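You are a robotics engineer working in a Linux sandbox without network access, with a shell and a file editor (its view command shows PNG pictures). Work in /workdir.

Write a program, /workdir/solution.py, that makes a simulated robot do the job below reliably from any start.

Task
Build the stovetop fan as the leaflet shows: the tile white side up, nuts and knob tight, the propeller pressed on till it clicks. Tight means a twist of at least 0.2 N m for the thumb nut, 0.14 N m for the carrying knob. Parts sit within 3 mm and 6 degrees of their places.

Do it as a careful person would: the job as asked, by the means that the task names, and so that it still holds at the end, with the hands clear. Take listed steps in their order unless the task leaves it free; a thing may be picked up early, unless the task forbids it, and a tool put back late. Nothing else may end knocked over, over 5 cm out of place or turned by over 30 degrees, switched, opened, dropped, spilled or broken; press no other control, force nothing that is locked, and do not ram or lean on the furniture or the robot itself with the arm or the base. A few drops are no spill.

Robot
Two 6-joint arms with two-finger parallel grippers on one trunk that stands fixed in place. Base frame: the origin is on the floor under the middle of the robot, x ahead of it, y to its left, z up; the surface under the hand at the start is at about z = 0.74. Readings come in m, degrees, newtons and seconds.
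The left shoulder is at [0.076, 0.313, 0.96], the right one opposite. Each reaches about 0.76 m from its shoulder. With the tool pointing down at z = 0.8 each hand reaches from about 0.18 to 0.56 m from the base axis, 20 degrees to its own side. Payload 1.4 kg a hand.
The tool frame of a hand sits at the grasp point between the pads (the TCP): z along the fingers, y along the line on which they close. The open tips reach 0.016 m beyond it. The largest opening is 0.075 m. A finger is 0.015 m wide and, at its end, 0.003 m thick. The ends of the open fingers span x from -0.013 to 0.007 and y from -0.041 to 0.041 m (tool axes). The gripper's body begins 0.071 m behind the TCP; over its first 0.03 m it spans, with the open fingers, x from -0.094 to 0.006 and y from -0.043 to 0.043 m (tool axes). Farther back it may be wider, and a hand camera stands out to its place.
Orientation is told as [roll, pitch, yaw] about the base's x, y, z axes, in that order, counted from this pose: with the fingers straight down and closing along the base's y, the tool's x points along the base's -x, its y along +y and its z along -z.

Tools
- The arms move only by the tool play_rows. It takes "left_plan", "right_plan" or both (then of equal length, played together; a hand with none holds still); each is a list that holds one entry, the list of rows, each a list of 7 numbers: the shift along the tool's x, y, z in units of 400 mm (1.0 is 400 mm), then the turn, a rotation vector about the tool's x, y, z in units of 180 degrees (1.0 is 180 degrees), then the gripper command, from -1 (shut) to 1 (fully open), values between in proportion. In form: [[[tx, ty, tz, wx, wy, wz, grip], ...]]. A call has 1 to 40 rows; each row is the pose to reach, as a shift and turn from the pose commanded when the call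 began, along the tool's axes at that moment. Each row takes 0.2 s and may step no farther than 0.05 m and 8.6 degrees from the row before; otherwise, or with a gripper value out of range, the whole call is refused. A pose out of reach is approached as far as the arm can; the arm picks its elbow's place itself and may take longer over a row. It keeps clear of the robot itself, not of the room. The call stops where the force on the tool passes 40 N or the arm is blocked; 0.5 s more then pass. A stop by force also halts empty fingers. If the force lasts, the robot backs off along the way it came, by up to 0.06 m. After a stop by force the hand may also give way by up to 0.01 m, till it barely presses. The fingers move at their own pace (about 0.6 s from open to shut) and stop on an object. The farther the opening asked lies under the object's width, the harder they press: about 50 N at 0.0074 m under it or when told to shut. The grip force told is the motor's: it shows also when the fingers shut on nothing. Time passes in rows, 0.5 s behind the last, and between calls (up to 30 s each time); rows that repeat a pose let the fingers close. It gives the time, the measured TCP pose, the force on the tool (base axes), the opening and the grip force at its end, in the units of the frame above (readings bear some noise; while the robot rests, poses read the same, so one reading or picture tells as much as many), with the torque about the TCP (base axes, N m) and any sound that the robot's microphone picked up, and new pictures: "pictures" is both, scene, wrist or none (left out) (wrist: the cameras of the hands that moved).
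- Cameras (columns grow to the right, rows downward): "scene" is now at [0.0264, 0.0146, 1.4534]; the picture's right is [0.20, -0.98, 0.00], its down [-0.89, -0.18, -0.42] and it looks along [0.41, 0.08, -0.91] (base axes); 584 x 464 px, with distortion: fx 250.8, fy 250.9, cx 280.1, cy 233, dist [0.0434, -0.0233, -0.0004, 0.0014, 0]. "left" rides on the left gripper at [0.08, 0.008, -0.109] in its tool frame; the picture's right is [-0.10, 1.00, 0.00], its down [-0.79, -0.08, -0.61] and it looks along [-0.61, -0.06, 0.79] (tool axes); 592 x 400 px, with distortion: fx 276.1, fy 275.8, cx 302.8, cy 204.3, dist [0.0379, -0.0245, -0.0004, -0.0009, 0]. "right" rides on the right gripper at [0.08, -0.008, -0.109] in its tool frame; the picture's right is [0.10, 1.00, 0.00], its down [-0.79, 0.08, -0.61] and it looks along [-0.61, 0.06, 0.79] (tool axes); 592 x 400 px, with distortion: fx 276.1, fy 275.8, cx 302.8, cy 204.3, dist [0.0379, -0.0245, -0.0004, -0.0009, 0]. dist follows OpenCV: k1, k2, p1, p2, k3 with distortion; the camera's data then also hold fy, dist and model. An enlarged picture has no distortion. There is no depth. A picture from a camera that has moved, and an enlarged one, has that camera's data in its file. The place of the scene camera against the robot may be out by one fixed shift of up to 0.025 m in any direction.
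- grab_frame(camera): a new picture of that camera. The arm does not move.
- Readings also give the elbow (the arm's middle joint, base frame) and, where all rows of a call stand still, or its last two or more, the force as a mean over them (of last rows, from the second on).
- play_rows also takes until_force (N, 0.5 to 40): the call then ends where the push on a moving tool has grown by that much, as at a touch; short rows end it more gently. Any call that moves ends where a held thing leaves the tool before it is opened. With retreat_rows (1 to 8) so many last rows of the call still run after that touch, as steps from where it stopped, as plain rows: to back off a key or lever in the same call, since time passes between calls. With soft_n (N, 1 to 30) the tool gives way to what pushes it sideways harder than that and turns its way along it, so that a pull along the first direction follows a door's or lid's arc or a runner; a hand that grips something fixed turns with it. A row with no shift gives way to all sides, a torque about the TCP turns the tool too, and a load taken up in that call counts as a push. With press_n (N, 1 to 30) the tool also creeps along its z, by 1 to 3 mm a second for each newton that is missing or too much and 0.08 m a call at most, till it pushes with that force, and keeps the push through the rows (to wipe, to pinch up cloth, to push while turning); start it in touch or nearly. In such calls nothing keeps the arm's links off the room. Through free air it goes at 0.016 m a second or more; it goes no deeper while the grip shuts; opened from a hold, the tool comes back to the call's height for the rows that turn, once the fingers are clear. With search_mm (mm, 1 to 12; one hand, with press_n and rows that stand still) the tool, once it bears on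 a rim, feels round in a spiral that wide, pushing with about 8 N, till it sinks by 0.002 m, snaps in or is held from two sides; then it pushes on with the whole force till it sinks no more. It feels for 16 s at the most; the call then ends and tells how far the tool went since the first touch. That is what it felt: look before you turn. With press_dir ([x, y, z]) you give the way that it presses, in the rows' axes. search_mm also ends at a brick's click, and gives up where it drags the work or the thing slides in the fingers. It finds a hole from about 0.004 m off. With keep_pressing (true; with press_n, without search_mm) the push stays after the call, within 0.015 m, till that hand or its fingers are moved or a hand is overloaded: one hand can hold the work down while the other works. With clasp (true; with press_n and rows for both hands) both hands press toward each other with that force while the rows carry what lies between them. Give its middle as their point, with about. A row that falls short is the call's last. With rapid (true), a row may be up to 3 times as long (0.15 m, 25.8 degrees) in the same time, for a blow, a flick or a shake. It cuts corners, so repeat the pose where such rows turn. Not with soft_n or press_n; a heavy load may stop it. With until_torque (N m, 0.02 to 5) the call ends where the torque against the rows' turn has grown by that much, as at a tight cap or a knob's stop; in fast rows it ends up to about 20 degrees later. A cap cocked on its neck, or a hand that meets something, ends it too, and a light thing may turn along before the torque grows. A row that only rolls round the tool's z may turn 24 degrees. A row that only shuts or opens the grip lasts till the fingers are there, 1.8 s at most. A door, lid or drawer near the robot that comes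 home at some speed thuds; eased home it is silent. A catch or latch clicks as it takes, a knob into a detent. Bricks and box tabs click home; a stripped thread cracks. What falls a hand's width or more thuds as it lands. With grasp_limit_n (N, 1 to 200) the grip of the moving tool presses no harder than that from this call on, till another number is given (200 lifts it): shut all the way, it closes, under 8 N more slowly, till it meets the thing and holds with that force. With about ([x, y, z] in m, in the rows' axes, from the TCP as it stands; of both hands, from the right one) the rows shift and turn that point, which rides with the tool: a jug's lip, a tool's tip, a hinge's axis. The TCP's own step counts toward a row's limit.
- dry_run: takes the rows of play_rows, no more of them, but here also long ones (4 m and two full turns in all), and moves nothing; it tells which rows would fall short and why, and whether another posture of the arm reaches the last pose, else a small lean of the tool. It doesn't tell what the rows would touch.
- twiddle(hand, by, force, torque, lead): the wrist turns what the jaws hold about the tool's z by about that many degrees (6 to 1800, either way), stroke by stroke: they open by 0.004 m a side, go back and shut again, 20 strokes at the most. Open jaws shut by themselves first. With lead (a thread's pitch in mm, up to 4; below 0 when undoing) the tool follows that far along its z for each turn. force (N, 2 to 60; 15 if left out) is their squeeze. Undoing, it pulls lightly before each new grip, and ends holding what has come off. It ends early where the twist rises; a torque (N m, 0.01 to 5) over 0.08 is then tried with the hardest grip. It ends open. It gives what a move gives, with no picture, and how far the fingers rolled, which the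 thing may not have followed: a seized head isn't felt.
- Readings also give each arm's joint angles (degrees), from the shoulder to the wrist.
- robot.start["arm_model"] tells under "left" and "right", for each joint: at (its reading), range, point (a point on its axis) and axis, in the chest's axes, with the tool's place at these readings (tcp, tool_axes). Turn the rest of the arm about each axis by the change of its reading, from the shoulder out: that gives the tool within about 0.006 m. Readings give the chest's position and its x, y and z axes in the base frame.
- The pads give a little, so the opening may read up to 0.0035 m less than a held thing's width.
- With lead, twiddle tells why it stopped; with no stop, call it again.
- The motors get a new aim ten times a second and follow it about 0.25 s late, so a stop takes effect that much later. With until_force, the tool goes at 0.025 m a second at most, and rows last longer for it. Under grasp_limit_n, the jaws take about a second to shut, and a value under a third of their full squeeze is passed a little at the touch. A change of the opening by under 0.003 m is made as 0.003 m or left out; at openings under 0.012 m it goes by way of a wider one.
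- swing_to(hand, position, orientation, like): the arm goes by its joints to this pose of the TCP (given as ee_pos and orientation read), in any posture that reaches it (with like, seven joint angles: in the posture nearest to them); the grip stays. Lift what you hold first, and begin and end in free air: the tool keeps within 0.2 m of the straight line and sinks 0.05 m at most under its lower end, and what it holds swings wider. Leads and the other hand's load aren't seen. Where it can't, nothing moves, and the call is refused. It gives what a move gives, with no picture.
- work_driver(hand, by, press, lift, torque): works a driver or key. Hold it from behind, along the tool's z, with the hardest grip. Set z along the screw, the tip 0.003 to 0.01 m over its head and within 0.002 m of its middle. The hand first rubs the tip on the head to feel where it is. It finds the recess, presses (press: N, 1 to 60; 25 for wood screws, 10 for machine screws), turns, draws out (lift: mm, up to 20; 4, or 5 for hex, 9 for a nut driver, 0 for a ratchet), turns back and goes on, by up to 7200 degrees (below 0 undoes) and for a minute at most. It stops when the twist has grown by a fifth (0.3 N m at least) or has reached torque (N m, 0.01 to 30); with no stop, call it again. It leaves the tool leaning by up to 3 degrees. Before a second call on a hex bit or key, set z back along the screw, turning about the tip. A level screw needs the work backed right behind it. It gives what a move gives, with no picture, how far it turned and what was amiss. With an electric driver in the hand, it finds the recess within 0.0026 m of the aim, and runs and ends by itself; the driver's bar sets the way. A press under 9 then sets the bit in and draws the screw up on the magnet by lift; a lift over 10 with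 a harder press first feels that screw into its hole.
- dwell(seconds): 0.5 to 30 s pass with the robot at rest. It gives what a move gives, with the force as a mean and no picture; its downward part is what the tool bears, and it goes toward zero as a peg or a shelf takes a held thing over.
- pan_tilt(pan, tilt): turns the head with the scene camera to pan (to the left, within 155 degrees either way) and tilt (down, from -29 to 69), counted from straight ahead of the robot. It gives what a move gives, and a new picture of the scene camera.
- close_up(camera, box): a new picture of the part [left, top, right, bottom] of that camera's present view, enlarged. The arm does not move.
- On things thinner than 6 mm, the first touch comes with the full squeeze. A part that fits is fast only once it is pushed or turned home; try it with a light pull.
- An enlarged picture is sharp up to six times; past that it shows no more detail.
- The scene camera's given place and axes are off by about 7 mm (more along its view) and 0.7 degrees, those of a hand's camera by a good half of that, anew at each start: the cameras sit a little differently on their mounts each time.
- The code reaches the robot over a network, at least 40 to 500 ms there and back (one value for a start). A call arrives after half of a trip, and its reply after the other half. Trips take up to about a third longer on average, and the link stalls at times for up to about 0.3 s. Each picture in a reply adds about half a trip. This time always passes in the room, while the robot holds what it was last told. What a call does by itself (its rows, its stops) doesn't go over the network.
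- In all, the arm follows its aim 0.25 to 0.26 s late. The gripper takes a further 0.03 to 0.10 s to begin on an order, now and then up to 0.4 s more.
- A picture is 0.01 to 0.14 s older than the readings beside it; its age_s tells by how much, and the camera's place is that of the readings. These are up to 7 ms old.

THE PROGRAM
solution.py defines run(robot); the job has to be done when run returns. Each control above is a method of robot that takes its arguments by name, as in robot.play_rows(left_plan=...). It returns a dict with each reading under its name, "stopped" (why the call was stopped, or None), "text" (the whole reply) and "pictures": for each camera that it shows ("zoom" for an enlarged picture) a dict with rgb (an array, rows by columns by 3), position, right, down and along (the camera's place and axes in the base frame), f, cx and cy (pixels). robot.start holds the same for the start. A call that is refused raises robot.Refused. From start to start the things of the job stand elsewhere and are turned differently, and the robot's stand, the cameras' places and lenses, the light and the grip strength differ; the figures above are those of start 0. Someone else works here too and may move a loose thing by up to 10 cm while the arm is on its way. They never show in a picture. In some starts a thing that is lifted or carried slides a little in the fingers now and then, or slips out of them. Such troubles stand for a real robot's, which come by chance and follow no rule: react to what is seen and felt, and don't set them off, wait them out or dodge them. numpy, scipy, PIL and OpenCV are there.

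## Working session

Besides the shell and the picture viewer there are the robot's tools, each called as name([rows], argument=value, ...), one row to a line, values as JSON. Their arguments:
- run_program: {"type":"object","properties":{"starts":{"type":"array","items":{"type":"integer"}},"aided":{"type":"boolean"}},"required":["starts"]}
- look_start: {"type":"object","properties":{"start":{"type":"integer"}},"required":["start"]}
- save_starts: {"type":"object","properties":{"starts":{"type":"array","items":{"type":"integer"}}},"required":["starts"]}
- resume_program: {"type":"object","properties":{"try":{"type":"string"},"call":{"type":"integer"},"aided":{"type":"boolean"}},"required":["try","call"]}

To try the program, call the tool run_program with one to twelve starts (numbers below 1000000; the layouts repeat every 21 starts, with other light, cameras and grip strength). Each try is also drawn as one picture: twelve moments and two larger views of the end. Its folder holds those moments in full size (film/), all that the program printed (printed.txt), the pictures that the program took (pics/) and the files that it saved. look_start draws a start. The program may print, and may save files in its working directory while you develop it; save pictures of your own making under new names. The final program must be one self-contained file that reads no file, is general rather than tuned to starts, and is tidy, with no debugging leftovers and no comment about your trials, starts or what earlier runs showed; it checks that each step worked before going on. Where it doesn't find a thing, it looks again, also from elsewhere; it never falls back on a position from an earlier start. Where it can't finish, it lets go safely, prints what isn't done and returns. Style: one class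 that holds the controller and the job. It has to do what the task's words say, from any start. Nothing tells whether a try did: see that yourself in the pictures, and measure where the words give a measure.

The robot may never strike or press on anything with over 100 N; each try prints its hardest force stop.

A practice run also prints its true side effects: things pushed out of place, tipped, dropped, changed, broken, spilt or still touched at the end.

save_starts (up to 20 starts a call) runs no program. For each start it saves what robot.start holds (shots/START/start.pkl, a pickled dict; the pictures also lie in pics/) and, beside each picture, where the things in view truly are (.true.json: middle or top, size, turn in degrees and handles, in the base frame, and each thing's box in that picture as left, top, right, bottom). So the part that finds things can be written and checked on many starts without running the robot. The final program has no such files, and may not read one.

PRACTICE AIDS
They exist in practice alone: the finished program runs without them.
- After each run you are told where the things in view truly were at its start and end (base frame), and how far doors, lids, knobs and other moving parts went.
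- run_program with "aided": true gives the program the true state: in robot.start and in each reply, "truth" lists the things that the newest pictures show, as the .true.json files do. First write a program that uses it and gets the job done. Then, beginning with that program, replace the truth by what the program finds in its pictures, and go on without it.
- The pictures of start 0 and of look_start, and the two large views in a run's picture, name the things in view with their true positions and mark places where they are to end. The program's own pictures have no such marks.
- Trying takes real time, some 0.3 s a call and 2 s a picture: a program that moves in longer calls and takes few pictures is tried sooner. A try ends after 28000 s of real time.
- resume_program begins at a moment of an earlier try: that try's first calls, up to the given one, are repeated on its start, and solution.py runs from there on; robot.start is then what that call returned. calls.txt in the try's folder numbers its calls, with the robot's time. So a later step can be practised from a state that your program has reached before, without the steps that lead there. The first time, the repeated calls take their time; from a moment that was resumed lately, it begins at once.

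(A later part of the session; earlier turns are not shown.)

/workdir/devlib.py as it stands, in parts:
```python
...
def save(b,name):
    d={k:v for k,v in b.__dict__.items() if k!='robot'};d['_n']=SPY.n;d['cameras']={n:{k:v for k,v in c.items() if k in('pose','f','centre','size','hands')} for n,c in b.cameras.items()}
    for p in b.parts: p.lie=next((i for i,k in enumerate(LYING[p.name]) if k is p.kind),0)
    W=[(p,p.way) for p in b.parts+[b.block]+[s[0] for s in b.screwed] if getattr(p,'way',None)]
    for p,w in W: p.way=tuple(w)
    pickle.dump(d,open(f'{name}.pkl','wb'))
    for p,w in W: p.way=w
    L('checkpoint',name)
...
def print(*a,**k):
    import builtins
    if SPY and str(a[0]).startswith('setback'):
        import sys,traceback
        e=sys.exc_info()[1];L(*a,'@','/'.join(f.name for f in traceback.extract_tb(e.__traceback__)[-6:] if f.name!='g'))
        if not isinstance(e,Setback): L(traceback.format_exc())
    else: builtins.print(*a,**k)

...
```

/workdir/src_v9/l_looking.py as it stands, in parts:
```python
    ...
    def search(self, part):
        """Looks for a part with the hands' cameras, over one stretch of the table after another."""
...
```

View /workdir/tmp/a.png

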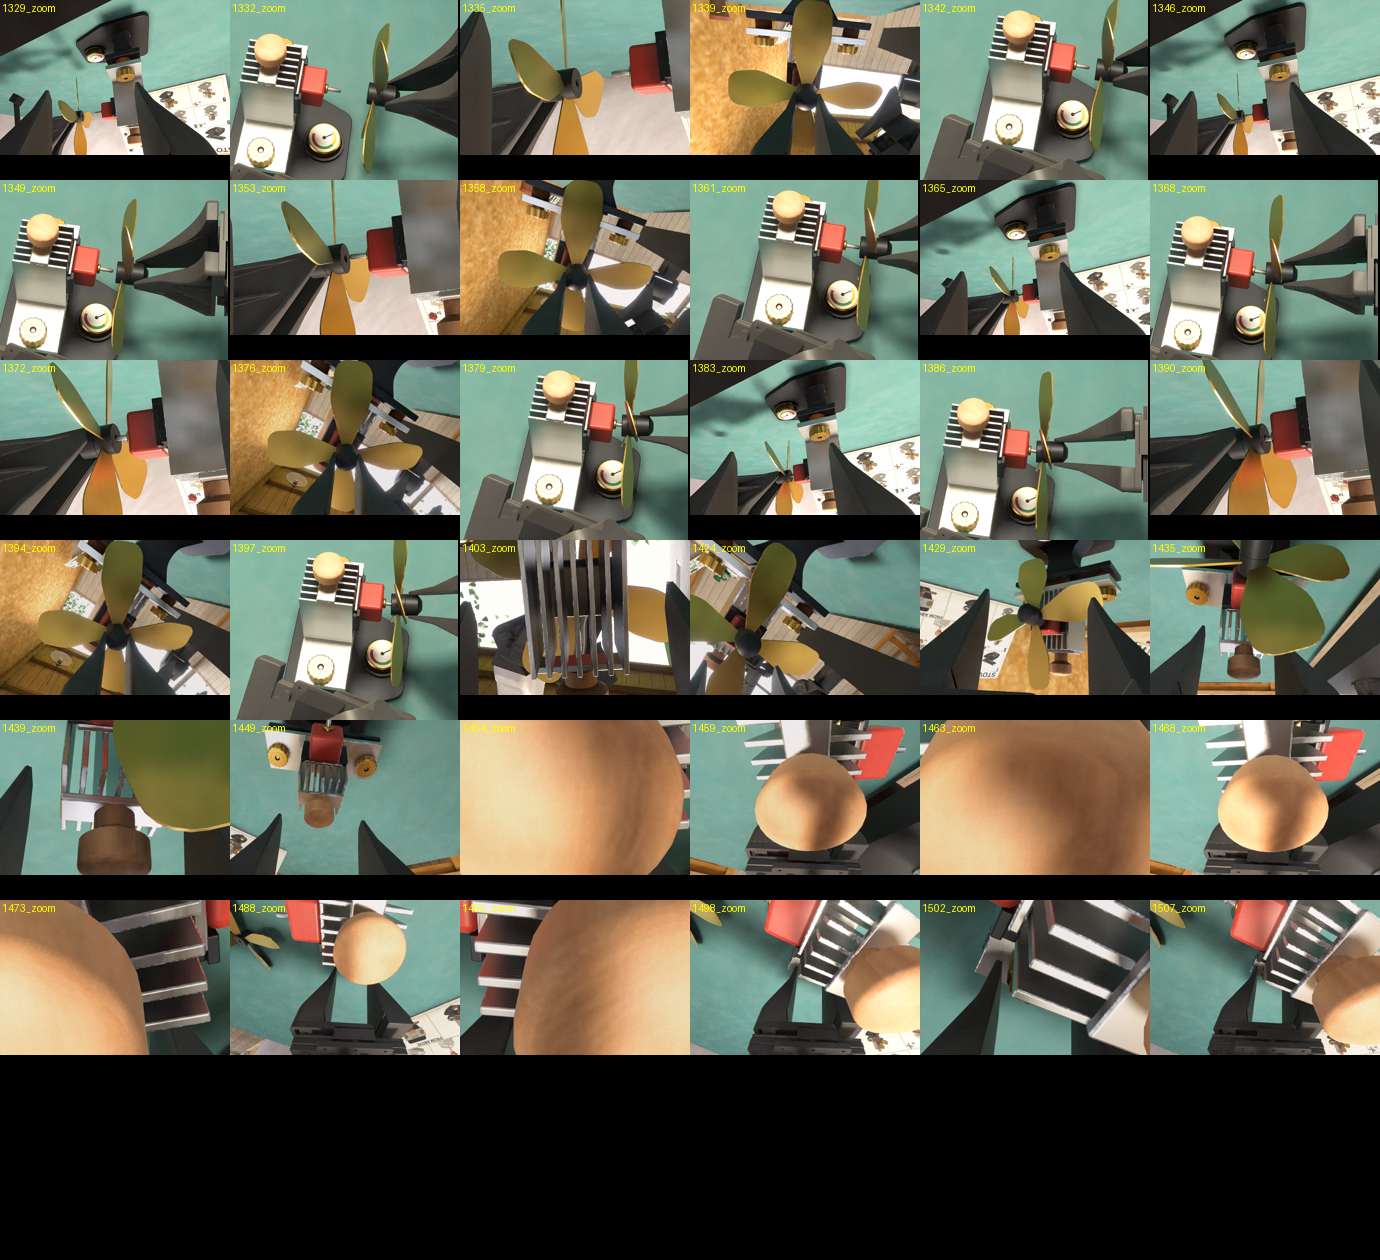

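```bash
cd /workdir && python3 - <<'EOF'
import glob
from PIL import Image, ImageDraw
ns=[1397,1406,1424,1425,1428,1429,1432,1435,1436,1438,1441,1442]
im=Image.new('RGB',(3*500,4*340))
for i,n in enumerate(ns):
    a=Image.open(f'/workdir/runs/077_start113/pics/{n}_zoom.png').convert('RGB');a.thumbnail((500,340));ImageDraw.Draw(a).text((2,2),str(n),fill='red');im.paste(a,(i%3*500,i//3*340))
im.save('/workdir/tmp/a.png')
EOF
cat src/k_motion.py | sed -n 1,95p; sed -n 128,260p src/k_motion.py; cat src/f_gripper.py
```

```text
SEEN = .45    # the share of a part's edges that must be found
SITE = standing(345, 20, -45)    # the fan is built here, facing the right arm
ABEAM = standing(375, 40, -8)    # and turned between the arms for the propeller
SPOTS = np.array([(x, y) for x in range(260, 541, 40) for y in range(-480, 481, 40)
                  if 270 < np.hypot(x - 60, abs(y) - 300) < 545], float)    # where parts may be put down
IN_REACH = np.hypot(MAP_POINTS[..., 0] - 60, np.abs(MAP_POINTS[..., 1]) - 300) < 800
DOUBTS = np.r_[np.tile([1.5, 1.5, 1.5, 2.5, 2.5, 4], 2), 15, 15, 15, .5, .5, .5]
FAN_ROOM = moved(union(solid(rectangle(-85, 85, -97, 60), 0, 115), solid(square(45), 0, 210)), SITE)["solids"]
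PROPELLER_ROOM = solid(circle(81), -1, 16)    # all that its blades may sweep
THREAD, PITCH = 6.0, 1.0    # how far over its seat a nut or the knob meets the thread, and how far a turn takes it
SWEEP_STEP = 5
RESISTING = .21    # N m: above the twist that the wrist reads on a free thread
PRESS = 12.0    # N: what keeps the fan from turning on the table
TILTS = (0, 10, 20, 30, 35, 40, 45, 50, 55, 60, 70)
MISHAPS = (ArithmeticError, LookupError, TypeError, ValueError, cv2.error)    # what an odd picture may lead to


def descent(sweep):
    """How far one stroke along these poses takes a part down its thread."""
    return SWEEP_STEP * (len(sweep) - 1) / 360 * PITCH


class Setback(Exception):
    """A move or a look did not work out."""


class FanBuilder:
    """Holds the controller and the job."""

    def __init__(self, robot):
        self.robot = robot
        self.random, self.setbacks = np.random.default_rng(0), 0
        self.arms = {side: SimpleNamespace(side=side, offsets=np.zeros(6), opening=OPEN, load=None, looks=1,
                                           sag=np.zeros(6), bare_sag=np.zeros(6), moves=np.full(6, 2),
                                           strain=np.zeros(6), adrift=False) for side in SIDES}
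        self.front, self.rear = self.arms["right"], self.arms["left"]
        self.note(robot.start)
        self.cameras = {name: make_picture(raw) for name, raw in robot.start["pictures"].items()}
        for side, arm in self.arms.items():
            arm.aim = arm.q
            arm.mount = arm.told_mount = inv(arm.read) @ self.cameras[side]["pose"]
        self.head_error, self.head_doubt = np.eye(4), 20
        self.head = SimpleNamespace(side="scene")
        self.views, self.places, self.seats, self.screwed, self.viewers = [], [], {}, [], []
        self.fallen, self.handled = set(), None    # names: of the parts that may have fallen, of the last one taken
        self.parts = [SimpleNamespace(name=name, kind=kind, shape=kind.shape, pose=None, hand=None, fitted=False,
                                      height=THREAD, twist=0)
                      for name, kind in KINDS.items() for _ in range(2 if name in ("spacer", "nut") else 1)]
        self.foot, _, self.block, *_ = self.parts
        self.clutter, self.ground = [np.array([[0, 0, 1, -TABLE - 120]])], None

    # ------------------------------------------------------------ moving

    def call(self, tool, **arguments):
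        reply = getattr(self.robot, tool)(**arguments)
        self.note(reply)
        return reply

    def note(self, reply):
        for side, arm in self.arms.items():
            if side + "_ee_pos" in reply:
                arm.read = read_pose(reply, side)
                arm.q, arm.angles = inverse(side, arm.read), reply[side + "_joint angles"]
                arm.width, arm.torque = reply[side + "_width"] * 1000, np.array(reply[side + "_wrist_torque"])

    def tool(self, arm, q=None):
        """Where the tool truly is at these joint readings."""
        q = arm.q if q is None else q
        return forward(arm.side, q + arm.offsets)

    def joints(self, arm, pose):
        """The joint readings at which the tool is truly at this pose."""
        return inverse(arm.side, pose) - arm.offsets

    def rows(self, arm, aims, openings):
        back, units = inv(forward(arm.side, arm.aim)), np.repeat([400, 180], 3)
        return [[*map(float, to_twist(back @ forward(arm.side, aim)) / units), opening / OPEN * 2 - 1]
                for aim, opening in zip(aims, openings)]

    def send(self, arm, aims, openings=None):
        """Commands these joint angles, one set a row. Gives the reason if the arm fell short of them;
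        its command is then adrift, that is, only roughly known."""
        openings = [arm.opening] * len(aims) if openings is None else openings
        for k in range(0, len(aims), 40):
            reply = self.call("play_rows", **{arm.side + "_plan": [self.rows(arm, aims[k:k + 40], openings[k:k + 40])]})
            arm.aim, arm.opening = aims[k:k + 40][-1], openings[k:k + 40][-1]
            if any("out of reach" in name for name in reply):
                arm.aim, arm.adrift = arm.q, True
                self.anchor(arm)
                return "out of reach"
            if reply["stopped"]:
                arm.aim, arm.adrift = arm.q, True
                return reply["stopped"]
        return None

    def follow(self, arm, path, pace=.7, free=True):
        """Moves along a path of joint angles. What a move in free air ends off tells the sag."""
        start, before, aims = arm.q, [arm.q, *path][-2], self.lead(arm, path, pace)
        self.insist(arm, aims + [aims[-1]] * 2 + [within_limits(path[-1] + self.allowance(arm, path[-1]))])
        if free and not arm.adrift and joint_margin(path[-1]) > 2 and path[-1][2] > 55:
            telling = (np.abs(path[-1] - before) > .2) | (np.abs(path[-1] - start) < .02)
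            arm.moves = np.minimum(arm.moves, 1 if np.abs(path[-1] - start).max() > 25 else 2) + telling
            arm.sag = np.clip(arm.sag + (arm.q - path[-1]) * telling / np.maximum(arm.moves, 1), -3.5, 3.5)

    def line(self, arm, start, goal):
        twist = to_twist(inv(start) @ goal)
        count = int(max(np.linalg.norm(twist[:3]) / 15, np.linalg.norm(twist[3:]) / 8)) + 1
        return [self.joints(arm, blend(start, goal, (k + 1) / count)) for k in range(count)]

    def slide(self, arm, goal, pace=.4, free=True):
        """Moves the tool along a straight line."""
        self.follow(arm, self.line(arm, self.tool(arm), goal), pace, free)

    def nudge(self, arm, goal, point, weights, free=True, scatter=SCATTER):
        """A small correction with those joints that do more good than their scatter does harm. The
        weights tell how much shifts and turns at that point of the tool matter, in the base's axes."""
        now = self.tool(arm) @ shift(*point)
        axes = weights @ np.kron(np.eye(2), now[:3, :3])
        error = axes @ to_twist(inv(now) @ goal @ shift(*point))
        effect = axes @ jacobian(arm.side, arm.q + arm.offsets, point)
        choices = []
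        for used in list(map(np.array, itertools.product((False, True), repeat=6)))[1:]:
            step = np.linalg.lstsq(effect * used, error, rcond=None)[0] * used
            choices.append((np.sum((error - effect @ step) ** 2) + np.sum((effect * used * scatter) ** 2), step))
        self.follow(arm, [arm.q + min(choices, key=lambda choice: choice[0])[1]], .4, free)

    def bear(self, arm, force, point):
        """From its next move on, the arm aims beyond its path so as to push with that force at a point of its tool."""
        arm.strain = self.give(arm, arm.q, point) @ force

    def grip(self, arm, opening):
        self.send(arm, [arm.aim], [opening])

    def ease(self, arm):
        """Takes the strain off the arm."""
        arm.strain = np.zeros(6)
        self.send(arm, self.lead(arm, [arm.q], 1))

    def let_go(self, arm, opening):
        self.ease(arm)
        self.grip(arm, opening)

    def obstacles(self, without=(), margin=0, more=()):
        """The table and, grown by the margin, what stands on it."""
        solids = [*TRUNK["solids"], *self.clutter, *more]
        for part in self.parts:
            if part.pose is not None and part.hand is None and not any(part is other for other in without):
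                solids += [planes @ inv(part.pose) for planes in part.shape["solids"]]
        return pack([TABLE_TOP] + [planes - [0, 0, 0, margin] for planes in solids])

    def other(self, arm):
        return self.rear if arm is self.front else self.front

    def balls(self, arm):
        balls = gripper_balls(max(arm.width, arm.opening))
        return balls if arm.load is None else np.r_[balls, part_balls(arm.load.shape, arm.load.in_hand)]

    def room(self, arm):
        """A function that tells how much room the arm would have at given joint angles."""
        other, balls, obstacles = self.other(arm), self.balls(arm), self.obstacles()
        others = arm_balls(other.side, other.q + other.offsets, self.balls(other))

        def room_at(q):
            placed = arm_balls(arm.side, q + arm.offsets, balls)
            return min(clearance(placed, obstacles), gap(placed, others) - 45)

        return room_at

    def route(self, arm, start, goal):
        """Joint angles by way of which the arm gets from start to goal without touching anything."""
        room = self.room(arm)
        ends = [(end, room(end) - 2) for end in (start, goal)]

        def is_free(path, spare):
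            for a, b in zip(path, path[1:]):
                for q in np.linspace(a, b, int(np.abs(b - a).max() / 2.5) + 2):
                    if room(q) < min(spare, *(least + spare / 50 * np.abs(q - end).max() for end, least in ends)):
                        return False
            return True

        for attempt in range(400):
            vias = []
            for end in (start, goal):
                up, back = self.random.random(2) * min(250, 6 * attempt) * (.3 if attempt % 3 == 2 else 1)
                tool = forward(arm.side, end)
                inward = unit((shoulder(arm.side) - tool[:3, 3]) * [1, 1, 0])
                aside = self.random.normal(0, np.clip(attempt - 30, 0, 50), 3)
                vias.append(within_limits(inverse(arm.side, shift(*Z * up + inward * back / 2 + aside) @ tool)))
            if attempt > 60 and attempt % 2:
                vias.insert(1, within_limits(np.mean(vias, 0) + self.random.normal(0, 20, 6)))
            fold = np.array([0, -.5, 1, -.5, 0, 0]) * (attempt < 200)    # draws the hand toward the shoulder
            vias = [within_limits(via + fold * max(0, BENT - via[2])) for via in vias if attempt]
            if is_free([start, *vias, goal], np.interp(attempt, (80, 300), (22, 3))):
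                return [*vias, goal]
        raise Setback(f"the {arm.side} arm finds no free way")

    def travel(self, arm, goal):
        """Moves to a pose in free air, round all that is in the way."""
        q = self.joints(arm, goal)
        self.follow(arm, self.route(arm, arm.q, q), .5 if arm.load else .8)
        if arm.adrift:
            self.anchor(arm)
            self.follow(arm, [q], .5)

    def anchor(self, arm):
        """In free air: commands the arm's aim as a whole pose, so that its command is known again."""
        pose = forward(arm.side, arm.aim)
        orientation = Rotation.from_matrix((pose @ DOWN)[:3, :3]).as_euler("xyz", degrees=True)
        try:
            reply = self.call("swing_to", hand=arm.side, position=(pose[:3, 3] / 1000).tolist(),
                              orientation=orientation.tolist(), like=list(arm.angles))
            arm.adrift = bool(reply["stopped"])
        except self.robot.Refused:
            pass

    def park(self, arm):
        sign = SIDES[arm.side]
        goal = shift(170, 490 * sign, 950) @ pointing(60 * sign, 10)
        if np.abs(self.joints(arm, goal) - arm.q).max() > 8:
            self.travel(arm, goal)
# ---------------------------------------------------------------- the gripper

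FINGER = np.array([[16, -4.3, 2.8], [-11.2, -28.7, 7.6], [-30, -45.6, 15.4], [-40, -60, 19.7],
                   [-47, -90, 22.5], [-58, -90, 25]])    # along the tool's z: the far edge's x, the thickness
FLAT = 7.0    # the x of the fingers' flat side, which faces the camera
TIP = np.array([FLAT, 0, 16])
BODY = np.array([[-44, 0, -115, 54], [-44, 0, -160, 46], [30, 0, -125, 18], [55, 0, -122, 18], [85, 0, -115, 24],
                 *[[x, y, -80, 12] for x in (-88, -66, -44, -22, 0) for y in (-37, -12, 12, 37)]], float)

SIGHT = np.linspace([0, 0, 5, 0], [80, 0, -109, 0], 12)    # the camera's line of sight to what the fingers take


def both_fingers(shape, opening):
    one = moved(shape, shift(y=opening / 2))
    return union(one, moved(one, np.diag([1.0, -1, 1, 1])))


def finger_outline(opening):
    """The edges of the fingers that the hand's own camera sees."""
    def line(a, b, face1, face2, count, weight=1):
        return edge_points(np.linspace(a, b, count + 2)[1:-1], unit(np.subtract(b, a)), face1, face2, weight, DARK)

    tip, heel = (FLAT, 0, 16), (-4.3, 0, 16)
    outer = [(FLAT, 2.8, 16), (FLAT, 7.6, -11.2), (FLAT, 21.7, -45)]
    inner = [heel, (-18.4, .1, 0), (-45.6, 2, -30)]
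    return both_fingers(union(line(tip, outer[0], X, Z, 3, 4), line(tip, heel, -Y, Z, 5),
                              *[line(a, b, X, Y, 18) for a, b in zip(outer, outer[1:])],
                              *[line(a, b, -Y, -X, 16) for a, b in zip(inner, inner[1:])]), opening)


FINGER_SOLIDS = union(*[hull([(x, y, z) for z, far, thick in FINGER[k:k + 2] for x in (far, FLAT) for y in (0, thick)])
                        for k in range(len(FINGER) - 1)])


def gripper_shape(opening):
    return union(both_fingers(FINGER_SOLIDS, opening), solid(rectangle(-94, 6, -43, 43), -200, -71),
                 solid(rectangle(6, 100, -20, 20), -135, -112))


def finger_points():
    points = []
    for z in np.linspace(16, -58, 12):
        far, thick = (np.interp(-z, -FINGER[:, 0], FINGER[:, k]) for k in (1, 2))
        points += [(x, y, z, 0) for x in np.linspace(far, FLAT, int((FLAT - far) / 12) + 2) for y in (0, thick)]
    return np.array(points)


FINGER_POINTS = finger_points()


def gripper_balls(opening):
    """Balls (x, y, z, radius) that stand for the gripper where room is checked."""
    finger = FINGER_POINTS + [0, opening / 2, 0, 0]
    return np.r_[finger, finger * [1, -1, 1, 1], BODY]


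def part_balls(shape, pose):
    points = apply(pose, shape["point"][::max(1, len(shape["point"]) // 150)])
    return np.c_[points, np.zeros(len(points))]


def arm_balls(side, q, tool_balls):
    """The balls of the forearm, the wrist and the tool in the base frame."""
    _, fore, wrist, hand, tool = links(side, q)
    centres = [*apply(fore, [[x, 0, 60] for x in (90, 140, 190)]), wrist[:3, 3], hand[:3, 3]]
    return np.r_[np.c_[centres, np.full(5, 45)], np.c_[apply(tool, tool_balls[:, :3]), tool_balls[:, 3]]]


def pack(solids):
    """The solids' planes in one array, with the row at which each solid begins."""
    return np.concatenate(solids), np.cumsum([0] + [len(planes) for planes in solids[:-1]])


def clearance(balls, packed):
    planes, starts = packed
    distances = np.maximum.reduceat(planes[:, :3] @ balls[:, :3].T + planes[:, 3:], starts)
    return float(np.min(distances - balls[:, 3]))


def gap(balls, others):
    return float(np.min(cdist(balls[:, :3], others[:, :3]) - balls[:, 3:] - others[:, 3]))


TABLE_TOP = np.array([[0, 0, 1, -TABLE]])
TRUNK = union(solid(rectangle(-90, 176, -460, 460), TABLE, 864), solid(circle(25, -40), TABLE, 1600),
              *[solid(circle(55, *shoulder(side)[:2]), TABLE, 990) for side in SIDES])


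def leaflet_solids(outline):
    """The room that the leaflet takes, from its outline on the map: it leans back from its near edge."""
    corners = [(x + back, y, TABLE + up) for x, y in outline for back, up in ((0, 0), (50, 350))]
    return hull(corners)["solids"]


def steepest(kind, most):
    """The tilt, up to the most, at which the gripper's camera or body is about to meet the table."""
    balls = gripper_balls(kind.opening)
    for tilt in np.linspace(most, most / 2, 16):
        if np.min(apply(grasp(kind, Way(None, 0, tilt)), balls[:, :3])[:, 2] - balls[:, 3]) > 1.9:
            break
    return tilt


def tipping_ways(kind):
    """The grips from which a fallen part can be tipped over toward where the tool points."""
    return [Way(side, toward + 180 * (tilt < 0), tilt) for tilt in (steepest(kind, 50), steepest(kind, -42))
            for side in SIDES for toward in (kind.azimuths if kind.period < 360 else [0])]
```

View /workdir/tmp/a.png

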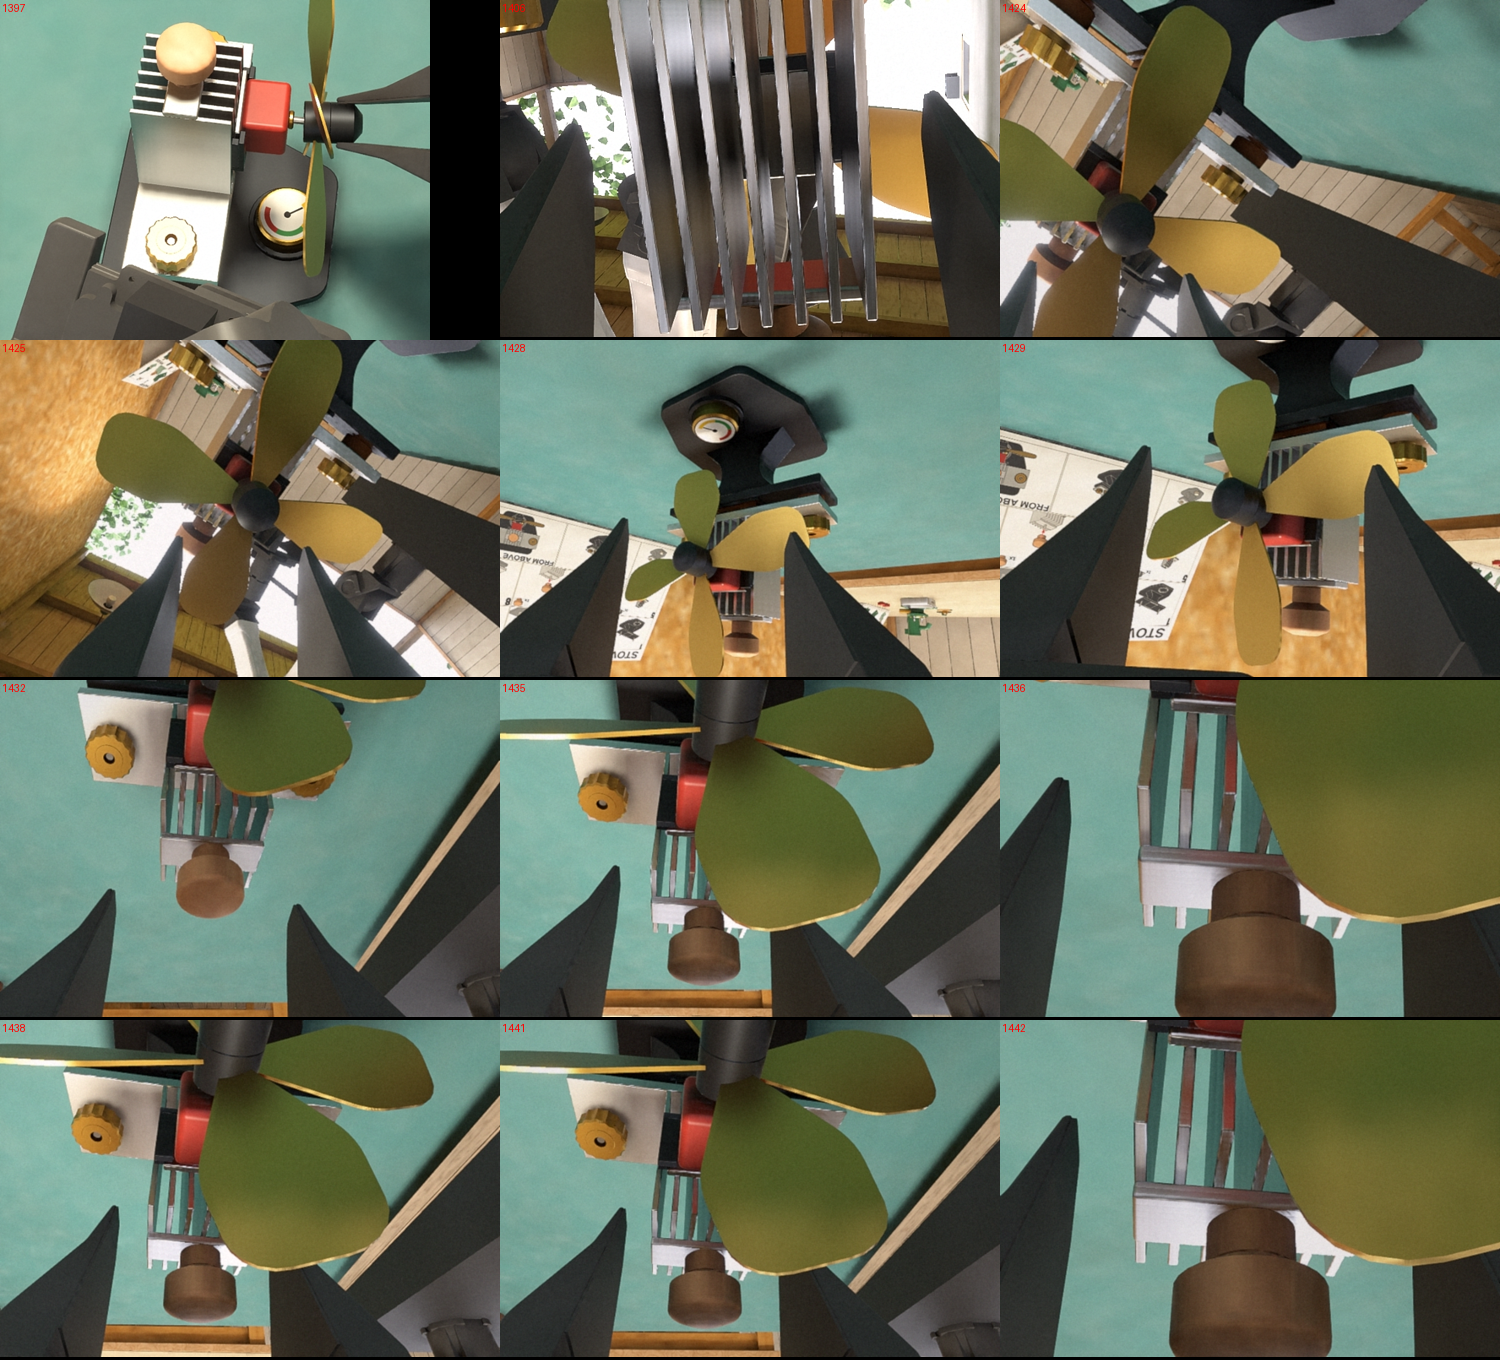

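```bash
cd /workdir && cat devlib.py; grep -h -i "heard\|snap\|SQUEEZE" runs/074_start43/log.txt | cut -c1-200 | head -20; echo; grep -h -o -i "heard[^ ]* [^ ]*" runs/07[1-4]_start*/log.txt | sort | uniq -c
```

```text
import pickle,os
np.set_printoptions(precision=2,suppress=True,linewidth=200)
def truth_pose(t):
    n=t['name'].split()[-1]; c=np.array(t['centre'])*1000
    return standing(c[0],c[1],t['yaw'])@shift(*{'foot':(0,18.5,0),'block':(0,3.5,0),'motor':(0,21.5,0)}.get(n,(0,0,0)))
def small(p): return {k:(np.clip(np.rint(v),0,255).astype(np.uint8) if k=='image' else v) for k,v in p.items() if isinstance(k,str)}
def draw(pic,shape,pose,blockers=(),g=.7,a=None):
    if a is None: a=cv2.LUT(cv2.cvtColor(cv2.convertScaleAbs(pic['image']),cv2.COLOR_RGB2BGR),(255*(np.arange(256)/255.)**g).astype(np.uint8))
    e=visible_edges(shape,pose,pic,blockers)
    if len(e['index']):
      e['spread']=np.hypot(.6,.15*e['scale']);e['offset'],e['merit']=edge_candidates(pic,e,4);gap,tr=match_edges(e,e['pixel'],e['spread'])
      for u,t in zip(e['pixel'],tr): cv2.circle(a,tuple(np.rint(u*16).astype(int)),12,(0,255,0) if t>.4 else (0,0,255),-1,cv2.LINE_AA,4)
    return a
class Spy:
    """wraps the robot: counts calls, logs"""
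    def __init__(s,robot,n=0): s._r=robot;s.n=n;s.start=robot.start;s.Refused=robot.Refused;s.t=0;s.truth=None;s.log=open('log.txt','w',buffering=1)
    def __getattr__(s,name):
        f=getattr(s._r,name)
        def g(**k):
            s.n+=1;r=f(**k);s.t=r.get('time',s.t);s.last=r
            if r.get('truth'): s.truth=r['truth']
            odd=[x for x in r if not x.startswith(('taken','left_','right_','chest','head','time','stopped','text','pictures','truth')) and 'times; it has' not in x and 'joints allow' not in x and x!='stops so far']
            if odd: L('ODD',name,{x:r[x] for x in odd})
            if r.get('stopped') or name in('twiddle',) or 'press_n' in k: L(name,{a:b for a,b in k.items() if 'plan' not in a},'->',' | '.join(l for l in r['text'].split('\n') if not l.startswith(('left_','right_','chest','head','time','left joints','right joints')))[:600])
            return r
        return g
SPY=None
def L(*a):
    print(f'[{SPY.n} {SPY.t:.0f}s]',*a,file=SPY.log)
_search,_fit=search_pose,fit_pose
def named(shape): return next((n+'-'*i for n in LYING for i,k in enumerate(LYING[n]) if k.shape is shape),'fan' if len(shape['point'])>300 else 'fing')
DEPTH=[0];FITS=[]
def record(shape,pictures,blockers,pose,q,guess):
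    d=to_twist(inv(guess)@pose);L(f'  fit {named(shape)} q={q:.2f} at',pose[:3,3],f'yaw {heading(pose[:3,0]):.1f} tilt {angle_between(pose[:3,2],Z):.1f} d',d)
    os.makedirs('fits',exist_ok=True)
    for i,p in enumerate(pictures): cv2.imwrite(f'fits/{SPY.n:04d}_{named(shape)}{i}.jpg',draw(p,shape,pose,blockers),[1,88])
    if q<.5 and len(FITS)<150: FITS.append(dict(n=SPY.n,name=named(shape),shape=shape,pose=pose,q=q,blockers=blockers,guess=guess,pics=[dict(small(p),image=cv2.imencode('.jpg',small(p)['image'],[1,97])[1]) for p in pictures]))
def search_pose(shape,guesses,pictures,stiffness,blockers=(),*a,**k):
    DEPTH[0]+=1;pose,q=_search(shape,guesses,pictures,stiffness,blockers,*a,**k);DEPTH[0]-=1
    record(shape,pictures,blockers,pose,q,guesses[len(guesses)//2]);return pose,q
def fit_pose(shape,pose0,pictures,stiffness,blockers=(),*a,**k):
    pose,q=_fit(shape,pose0,pictures,stiffness,blockers,*a,**k)
    if not DEPTH[0]: record(shape,pictures,blockers,pose,q,pose0)
    return pose,q
_note=FanBuilder.note
def note(s,r):
    _note(s,r)
    for side,a in s.arms.items():
        if side+'_ft_force' in r: a.force=np.array(r[side+'_ft_force'])
FanBuilder.note=note
_follow=FanBuilder.follow;MV=[]
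def follow(s,arm,path,*a,**k):
    q0=arm.q;s0=arm.sag;r=_follow(s,arm,path,*a,**k);e=arm.q-path[-1];MV.append((SPY.n,arm.side,q0,[q0,*path][-2],path[-1],arm.q,s0,arm.strain,arm.load.name if arm.load else '',a,k))
    L(f'    mv {arm.side[0]} {arm.load.name if arm.load else ""} d',np.round(path[-1]-q0,1),'err',e,'mm',np.round((forward(arm.side,arm.q)-forward(arm.side,path[-1]))[:3,3],1),'F',arm.force,'sag',np.round(arm.sag,1));return r
FanBuilder.follow=follow
_watch=FanBuilder.watch
def watch(s,arm,seat,*a,**k):
    r=_watch(s,arm,seat,*a,**k);L('WATCH',arm.load.name,r[:3,3],'tilt',np.round(np.degrees(r[:2,2]),1),f'yaw {heading(r[:3,0]):.1f} q {arm.load.clarity:.2f} fan',np.round(s.foot.pose[:3,3],1),np.round(np.degrees(s.foot.pose[2,:2]),1));return r
FanBuilder.watch=watch
def part(b,name): return next(p for p in b.parts if p.name==name)
def begin(robot,ck=None):
    global SPY
    SPY=Spy(robot)
    if ck is None: return FanBuilder(SPY)
    b=FanBuilder.__new__(FanBuilder);d=pickle.load(open('/workdir/runs/'+ck,'rb'));SPY.n=d.pop('_n');b.__dict__.update(d);b.robot=SPY
    for p in b.parts:
        p.kind=LYING[p.name][getattr(p,"lie",0)]
        if hasattr(p,'way'): p.way=Way(*p.way)
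        if p is not b.foot or len(b.parts)==11: p.shape=p.kind.shape
    if not hasattr(b,'seats'): b.seats={'block':shift(-.8,0,84),'motor':shift(-.4,-25.5,123.6)}
    if not hasattr(b,'block'): b.block=SimpleNamespace(name='block',kind=KINDS['block'],shape=KINDS['block'].shape,pose=None,hand=None,fitted=True)
    b.setbacks=0;b.handled=None
    if not hasattr(b,'screwed'): b.screwed=[]
    for p,_,_ in b.screwed: p.kind=KINDS[p.name];p.way=None
    if not hasattr(b,"fallen"): b.fallen=set()
    if not hasattr(b,'viewers'): b.viewers=[];b.head=SimpleNamespace(side='scene')
    b.block.kind=KINDS['block']
    if hasattr(b.block,'way'): b.block.way=Way(*b.block.way)
    for a in b.arms.values():
        if not hasattr(a,'adrift'): a.adrift=False
        if not hasattr(a,'looks'): a.looks=1
        if not hasattr(a,'strain'): a.strain=np.zeros(6)
    return b
def save(b,name):
    d={k:v for k,v in b.__dict__.items() if k!='robot'};d['_n']=SPY.n;d['cameras']={n:{k:v for k,v in c.items() if k in('pose','f','centre','size','hands')} for n,c in b.cameras.items()}
    for p in b.parts: p.lie=next((i for i,k in enumerate(LYING[p.name]) if k is p.kind),0)
    W=[(p,p.way) for p in b.parts+[b.block]+[s[0] for s in b.screwed] if getattr(p,'way',None)]
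    for p,w in W: p.way=tuple(w)
    pickle.dump(d,open(f'{name}.pkl','wb'))
    for p,w in W: p.way=w
    L('checkpoint',name)
def guarded(f):
    def run(robot):
        import traceback
        try: f(robot)
        except Exception as e: L(traceback.format_exc());print('EXC',repr(e)[:200])
        pickle.dump(FITS,open('fits.pkl','wb'));pickle.dump(KD,open('kd.pkl','wb'));pickle.dump(MV,open('mv.pkl','wb'))
    return run
def stereo(b,arms,t,guess,tag=''):
    pics=[];keep=b.foot.pose
    for a in arms:
        b.foot.pose=keep
        p=b.look_at_fan(a,guess[:3,3],15 if not hasattr(a,'seen') else 4);a.seen=1
        pics.append(dict(p,pose=keep@inv(b.foot.pose)@p['pose']))
    b.foot.pose=keep
    P,q=fit_pose(t.shape,keep@guess,pics,leeway([5,5,5,5,5,5]),b.blockers([t]),3)
    R=inv(keep)@P;L('STEREO',tag,R[:3,3],'tilt',np.round(np.degrees(R[:2,2]),1),f'yaw {heading(R[:3,0]):.1f} q {q:.2f}');return R
def snap(b,o,pt,r=22):
    pic=b.zoom(o.side,apply(b.foot.pose,[pt]),r);cv2.imwrite(f'side{SPY.n:04d}.png',(255*(pic['image'][::-1,::-1,::-1].clip(0,255)/255)**.7).astype(np.uint8))
_send=FanBuilder.send;KD=[]
def send(s,arm,aims,*a,**k):
    r=_send(s,arm,aims,*a,**k);KD.append((SPY.n,arm.side,arm.aim,arm.q,arm.force,arm.torque,arm.load.name if arm.load else '',SPY.last.get(arm.side+'_grasp_force'),arm.width));return r
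FanBuilder.send=send
_measure=FanBuilder.measure
def measure(s,arm,p,seat):
    r=_measure(s,arm,p,seat);L('MEASURE',p.name,None if r is None else to_twist(r));return r
FanBuilder.measure=measure
_pick=FanBuilder.pick
def pick(s,p,way):
    L('PICK',p.name,tuple(way),p.pose[:2,3]);return _pick(s,p,way)
FanBuilder.pick=pick
def trace(name):
    f=getattr(FanBuilder,name)
    def g(s,*a,**k):
        L(name.upper(),*[x.name for x in a if hasattr(x,'kind')]);return f(s,*a,**k)
    setattr(FanBuilder,name,g)
for n in('tip_over','examine','make_reachable','draw_nearer','search','review','brace','anchor','retighten'): trace(n)
_squeeze=FanBuilder.squeeze
def squeeze(s,st,force):
    r=_squeeze(s,st,force);L('SQUEEZE',force,r.get('heard'),s.front.force,s.rear.force,np.round(apply(inv(s.tool(s.rear)),s.tool(s.front)[:3,3]),1));return r
FanBuilder.squeeze=squeeze
def print(*a,**k):
    import builtins
    if SPY and str(a[0]).startswith('setback'):
        import sys,traceback
        e=sys.exc_info()[1];L(*a,'@','/'.join(f.name for f in traceback.extract_tb(e.__traceback__)[-6:] if f.name!='g'))
        if not isinstance(e,Setback): L(traceback.format_exc())
    else: builtins.print(*a,**k)

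_twist=FanBuilder.twist;TW=[]
def twist(s,arm):
    r=_twist(s,arm);TW.append(r);return r
FanBuilder.twist=twist
def logged(name):
    f=getattr(FanBuilder,name)
    def g(s,arm,p,sw,*a):
        TW.clear();r=f(s,arm,p,sw,*a);L(name.upper(),arm.side,len(sw),a,round(p.twist,2),'T',np.array(TW),'fan',s.foot.pose[:2,3],f'{heading(s.foot.pose[:3,0]):.1f} hand',to_twist(inv(s.foot.pose@sw[-1])@s.tool(arm))[[0,1,2,5]]);return r
    setattr(FanBuilder,name,g)
logged('run_down');logged('tighten')

def tru(b,tag=''):
    if not b.robot.start.get('truth'): return
    b.call('grab_frame',camera='scene')
    foot=next((t for t in SPY.truth if t['name'].endswith('foot')),None)
    if foot is None: return
    F=truth_pose(foot);o=[]
    for t in SPY.truth:
        c=apply(inv(F),np.array(t['centre'])*1000)
        if np.linalg.norm(c[:2])<100 and t is not foot: o.append(f"{t['name'].split()[-1][:5]} {c[0]:.0f},{c[1]:.0f},{c[2]:.0f} y{wrap(t['yaw']-foot['yaw']):.0f} t{t['tilt']}")
    L('TRUE',tag,foot['centre'],foot['yaw'],' | '.join(o))
def whole(b,first=0,last=99):
    import time
    steps=list(b.steps().items())
    for k,(name,step) in enumerate(steps):
        if not first<=k<=last: continue
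        L('STEP',k,name,f'cpu {time.process_time():.0f}')
        ok=b.attempt(step)
        tru(b,name)
        if k==0 and ok: L('offsets',[a.offsets for a in b.arms.values()],[p.name for p in b.parts if p.pose is None])
        if not ok: print('FAILED',name);L('FAILED',name);break
        save(b,f's{k}')
    else: print('DONE');L('DONE',f'cpu {time.process_time():.0f}')
    if last==99: b.attempt(b.clear_away);tru(b,'end')
def knock(b,p,target):
    """dev only: tips an upright or lying part so that it lies as target"""
    import copy
    cur=p.kind
    # rotate cur's frame about Z so that a forward quarter turn gives target (up to yaw)
    for yaw in range(0,360,90):
        R=turn(Y,90)@turn(Z,yaw)@cur.rest@inv(target.rest)
        if R[2,2]>.97: break
    else: raise Exception('no quarter turn')
    k=tipped(KINDS[p.name],turn(Z,yaw)@cur.rest,target,cur.period if cur.period<360 else 360)
    if cur.onto is None: k.floor=cur.floor
    b.lay(p,k,p.pose@cur.rest@inv(k.rest));b.tip_over(p)
[1340 2349s] SQUEEZE 4 None [ 0.7 -4.1 -0.3] [ 2.   4.4 -0.5] [-45.7   1.4 102.9]
[1341 2352s] SQUEEZE 8 None [ 0.1 -5.5  0.2] [ 1.3  5.6 -0.5] [-45.1   1.2 101.1]
[1342 2355s] SQUEEZE 12 None [ 0.  -8.  -1.8] [ 2.1  8.4 -0.1] [-44.6   0.8  99.3]
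[1343 2357s] SQUEEZE 16 None [-1.2 -8.4 -1.5] [ 1.6 10.9 -1.1] [-44.2  -0.3  97. ]
[1344 2360s] SQUEEZE 20 None [ -2.2 -13.6  -2.4] [ 2.2 13.  -0.9] [-42.9  -1.   94.2]
[1345 2363s] SQUEEZE 24 None [ -4.5 -18.6  -1.4] [ 2.4 15.2 -1.1] [-41.9  -1.5  92.2]
[1346 2365s] ODD play_rows {'heard': 'snap'}
[1346 2365s] SQUEEZE 28 snap [ -5.1 -21.1  -0.5] [ 1.8 17.2 -3.9] [-41.5  -2.2  90.7]
[1347 2368s] SQUEEZE 14.0 None [-1.8 -9.8 -0.6] [ 2.2 11.   0.4] [-44.    1.   95.3]
[1348 2371s] SQUEEZE 0 None [-0.4  2.  -1. ] [-0.2  1.1  2.2] [-45.9   2.4 103.4]

      2 heard': 'pop'}
      1 heard': 'snap',
     38 heard': 'snap'}
      1 heard': 'thud'}
```

```bash
cd /workdir && python3 - <<'EOF'
import glob,re
n=0
for d in sorted(glob.glob('runs/07[0-4]_start*')):
    out={}
    try: L=open(d+'/log.txt').readlines()
    except: continue
    for l in L:
        m=re.search(r'TRUE (the check of the first nut|the knob|the motor|the propeller|the last check of the nuts) \[',l)
        if m:
            nn=re.findall(r'nut (\S+) y(\S+)',l[m.end():])
            out[m.group(1)]={('L' if float(a.split(',')[0])<0 else 'R'):int(b) for a,b in nn}
    if 'the propeller' in out:
        n+=1
        print(d[5:],[[out[k].get(s) for k in out] for s in 'LR'])
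print(n)
# number of squeeze calls in the clean runs
for d in sorted(glob.glob('runs/07[67]_start*')):
    L=[l.split() for l in open(d+'/calls.txt')]
    run=0;out=[]
    for a,b in zip(L,L[1:]):
        if b[3]=='play_rows' and 2.55<float(b[1])-float(a[1])<3.3: run+=1
        else:
            if run>=4 and int(a[0])>1100: out.append((int(a[0])-run+1,run))
            run=0
    print(d[5:],out)
EOF
```

```text
071_start0 [[85, 85, 85], [33, 33, 33]]
071_start11 [[-172, -172, -173], [149, 149, 149]]
071_start2 [[-83, -83, -83], [99, 100, 99]]
071_start3 [[-17, -17, -17], [7, 7, 6]]
071_start4 [[-157, -157, -157], [-138, -138, -139]]
071_start6 [[157, 157, 154], [-165, -165, None]]
071_start8 [[-39, -39, -39], [134, 134, 134]]
071_start9 [[86, 87, 86], [-30, -30, -30]]
072_start13 [[-108, -108, 124], [-124, -124, -126]]
072_start14 [[122, 122, 122], [9, 9, 9]]
072_start16 [[147, 147, 146], [-139, -139, None]]
072_start17 [[-1, -1, -1], [145, 145, 144]]
072_start19 [[150, 150, 150], [-34, -34, -34]]
072_start22 [[-165, -165, -165], [-174, -174, -174]]
072_start26 [[-85, -84, -84], [94, 94, 95]]
072_start31 [[-158, -158, -157], [51, 51, 51]]
073_start18 [[95, 96, 96, 96, 94], [-70, -69, -69, -69, -71]]
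073_start20 [[78, 78, 78, 78, 76], [-138, -138, -137, -138, -139]]
073_start21 [[101, 102, 102, 102, 103], [23, 24, 24, 24, 25]]
073_start23 [[-145, -144, -144, -145, -146], [101, 102, 102, 101, 100]]
073_start24 [[-22, -22, -22, -22, -23], [1, 2, 2, 2, 0]]
073_start25 [[-169, -169, -169, -168, -170], [-147, -147, -147, -147, -148]]
073_start27 [[88, 89, 89, 93, 89], [None, 153, 153, None, 130]]
073_start28 [[-24, -24, -24, -24, -24], [-115, -114, -114, -114, -116]]
073_start33 [[18, 18, 18, 19, 18], [38, 38, 38, 39, 37]]
073_start34 [[-105, -106, -106, -105, -107], [-118, -119, -119, -119, -121]]
073_start36 [[5, 4, 5, 5, 4], [-28, -28, -27, -27, -30]]
073_start38 [[-13, -13, -13, -13, -13], [129, 128, 128, 128, 128]]
074_start29 [[-113, -113, -113, -113, -114], [126, 127, 126, 126, 125]]
074_start30 [[80, 80, 80, 80, 78], [-72, -73, -72, -72, -74]]
074_start32 [[-171, -171, -171, -171, -173], [142, 142, 142, 141, 140]]
074_start35 [[113, 113, 114, 113, 113], [69, 69, 70, 69, 67]]
074_start37 [[147, 148, 148, 148, 147], [None, -138, -138, None, -140]]
074_start40 [[154, 155, 155, 155, 154], [-29, -28, -28, -28, -31]]
074_start41 [[78, 78, 79, 79, 78], [-143, -142, -142, -142, -143]]
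074_start42 [[100, 100, 100, 100, 100], [18, 19, 19, 19, 18]]
074_start43 [[-163, -163, -163, -163, -165], [177, 177, 177, 177, 176]]
074_start46 [[-167, -166, -166, -167, -168], [-142, -141, -141, -141, -143]]
074_start52 [[-157, -157, -157, -157, -158], [39, 39, 39, 39, 37]]
39
076_start100 [(1316, 9)]
076_start101 [(1458, 5)]
076_start102 [(1502, 9)]
076_start103 [(1251, 5)]
076_start104 [(1274, 9)]
076_start105 [(1380, 9)]
076_start106 [(1262, 10), (1388, 9)]
076_start107 [(1284, 10)]
076_start108 [(1433, 9)]
076_start109 []
076_start110 []
076_start111 [(1454, 9)]
077_start112 [(1349, 8)]
077_start113 [(1340, 9)]
077_start114 [(1293, 8)]
077_start115 [(1445, 8)]
077_start116 [(1502, 8)]
077_start117 [(1284, 8)]
077_start118 [(1266, 8)]
077_start119 [(1464, 4)]
077_start120 [(1268, 7)]
```

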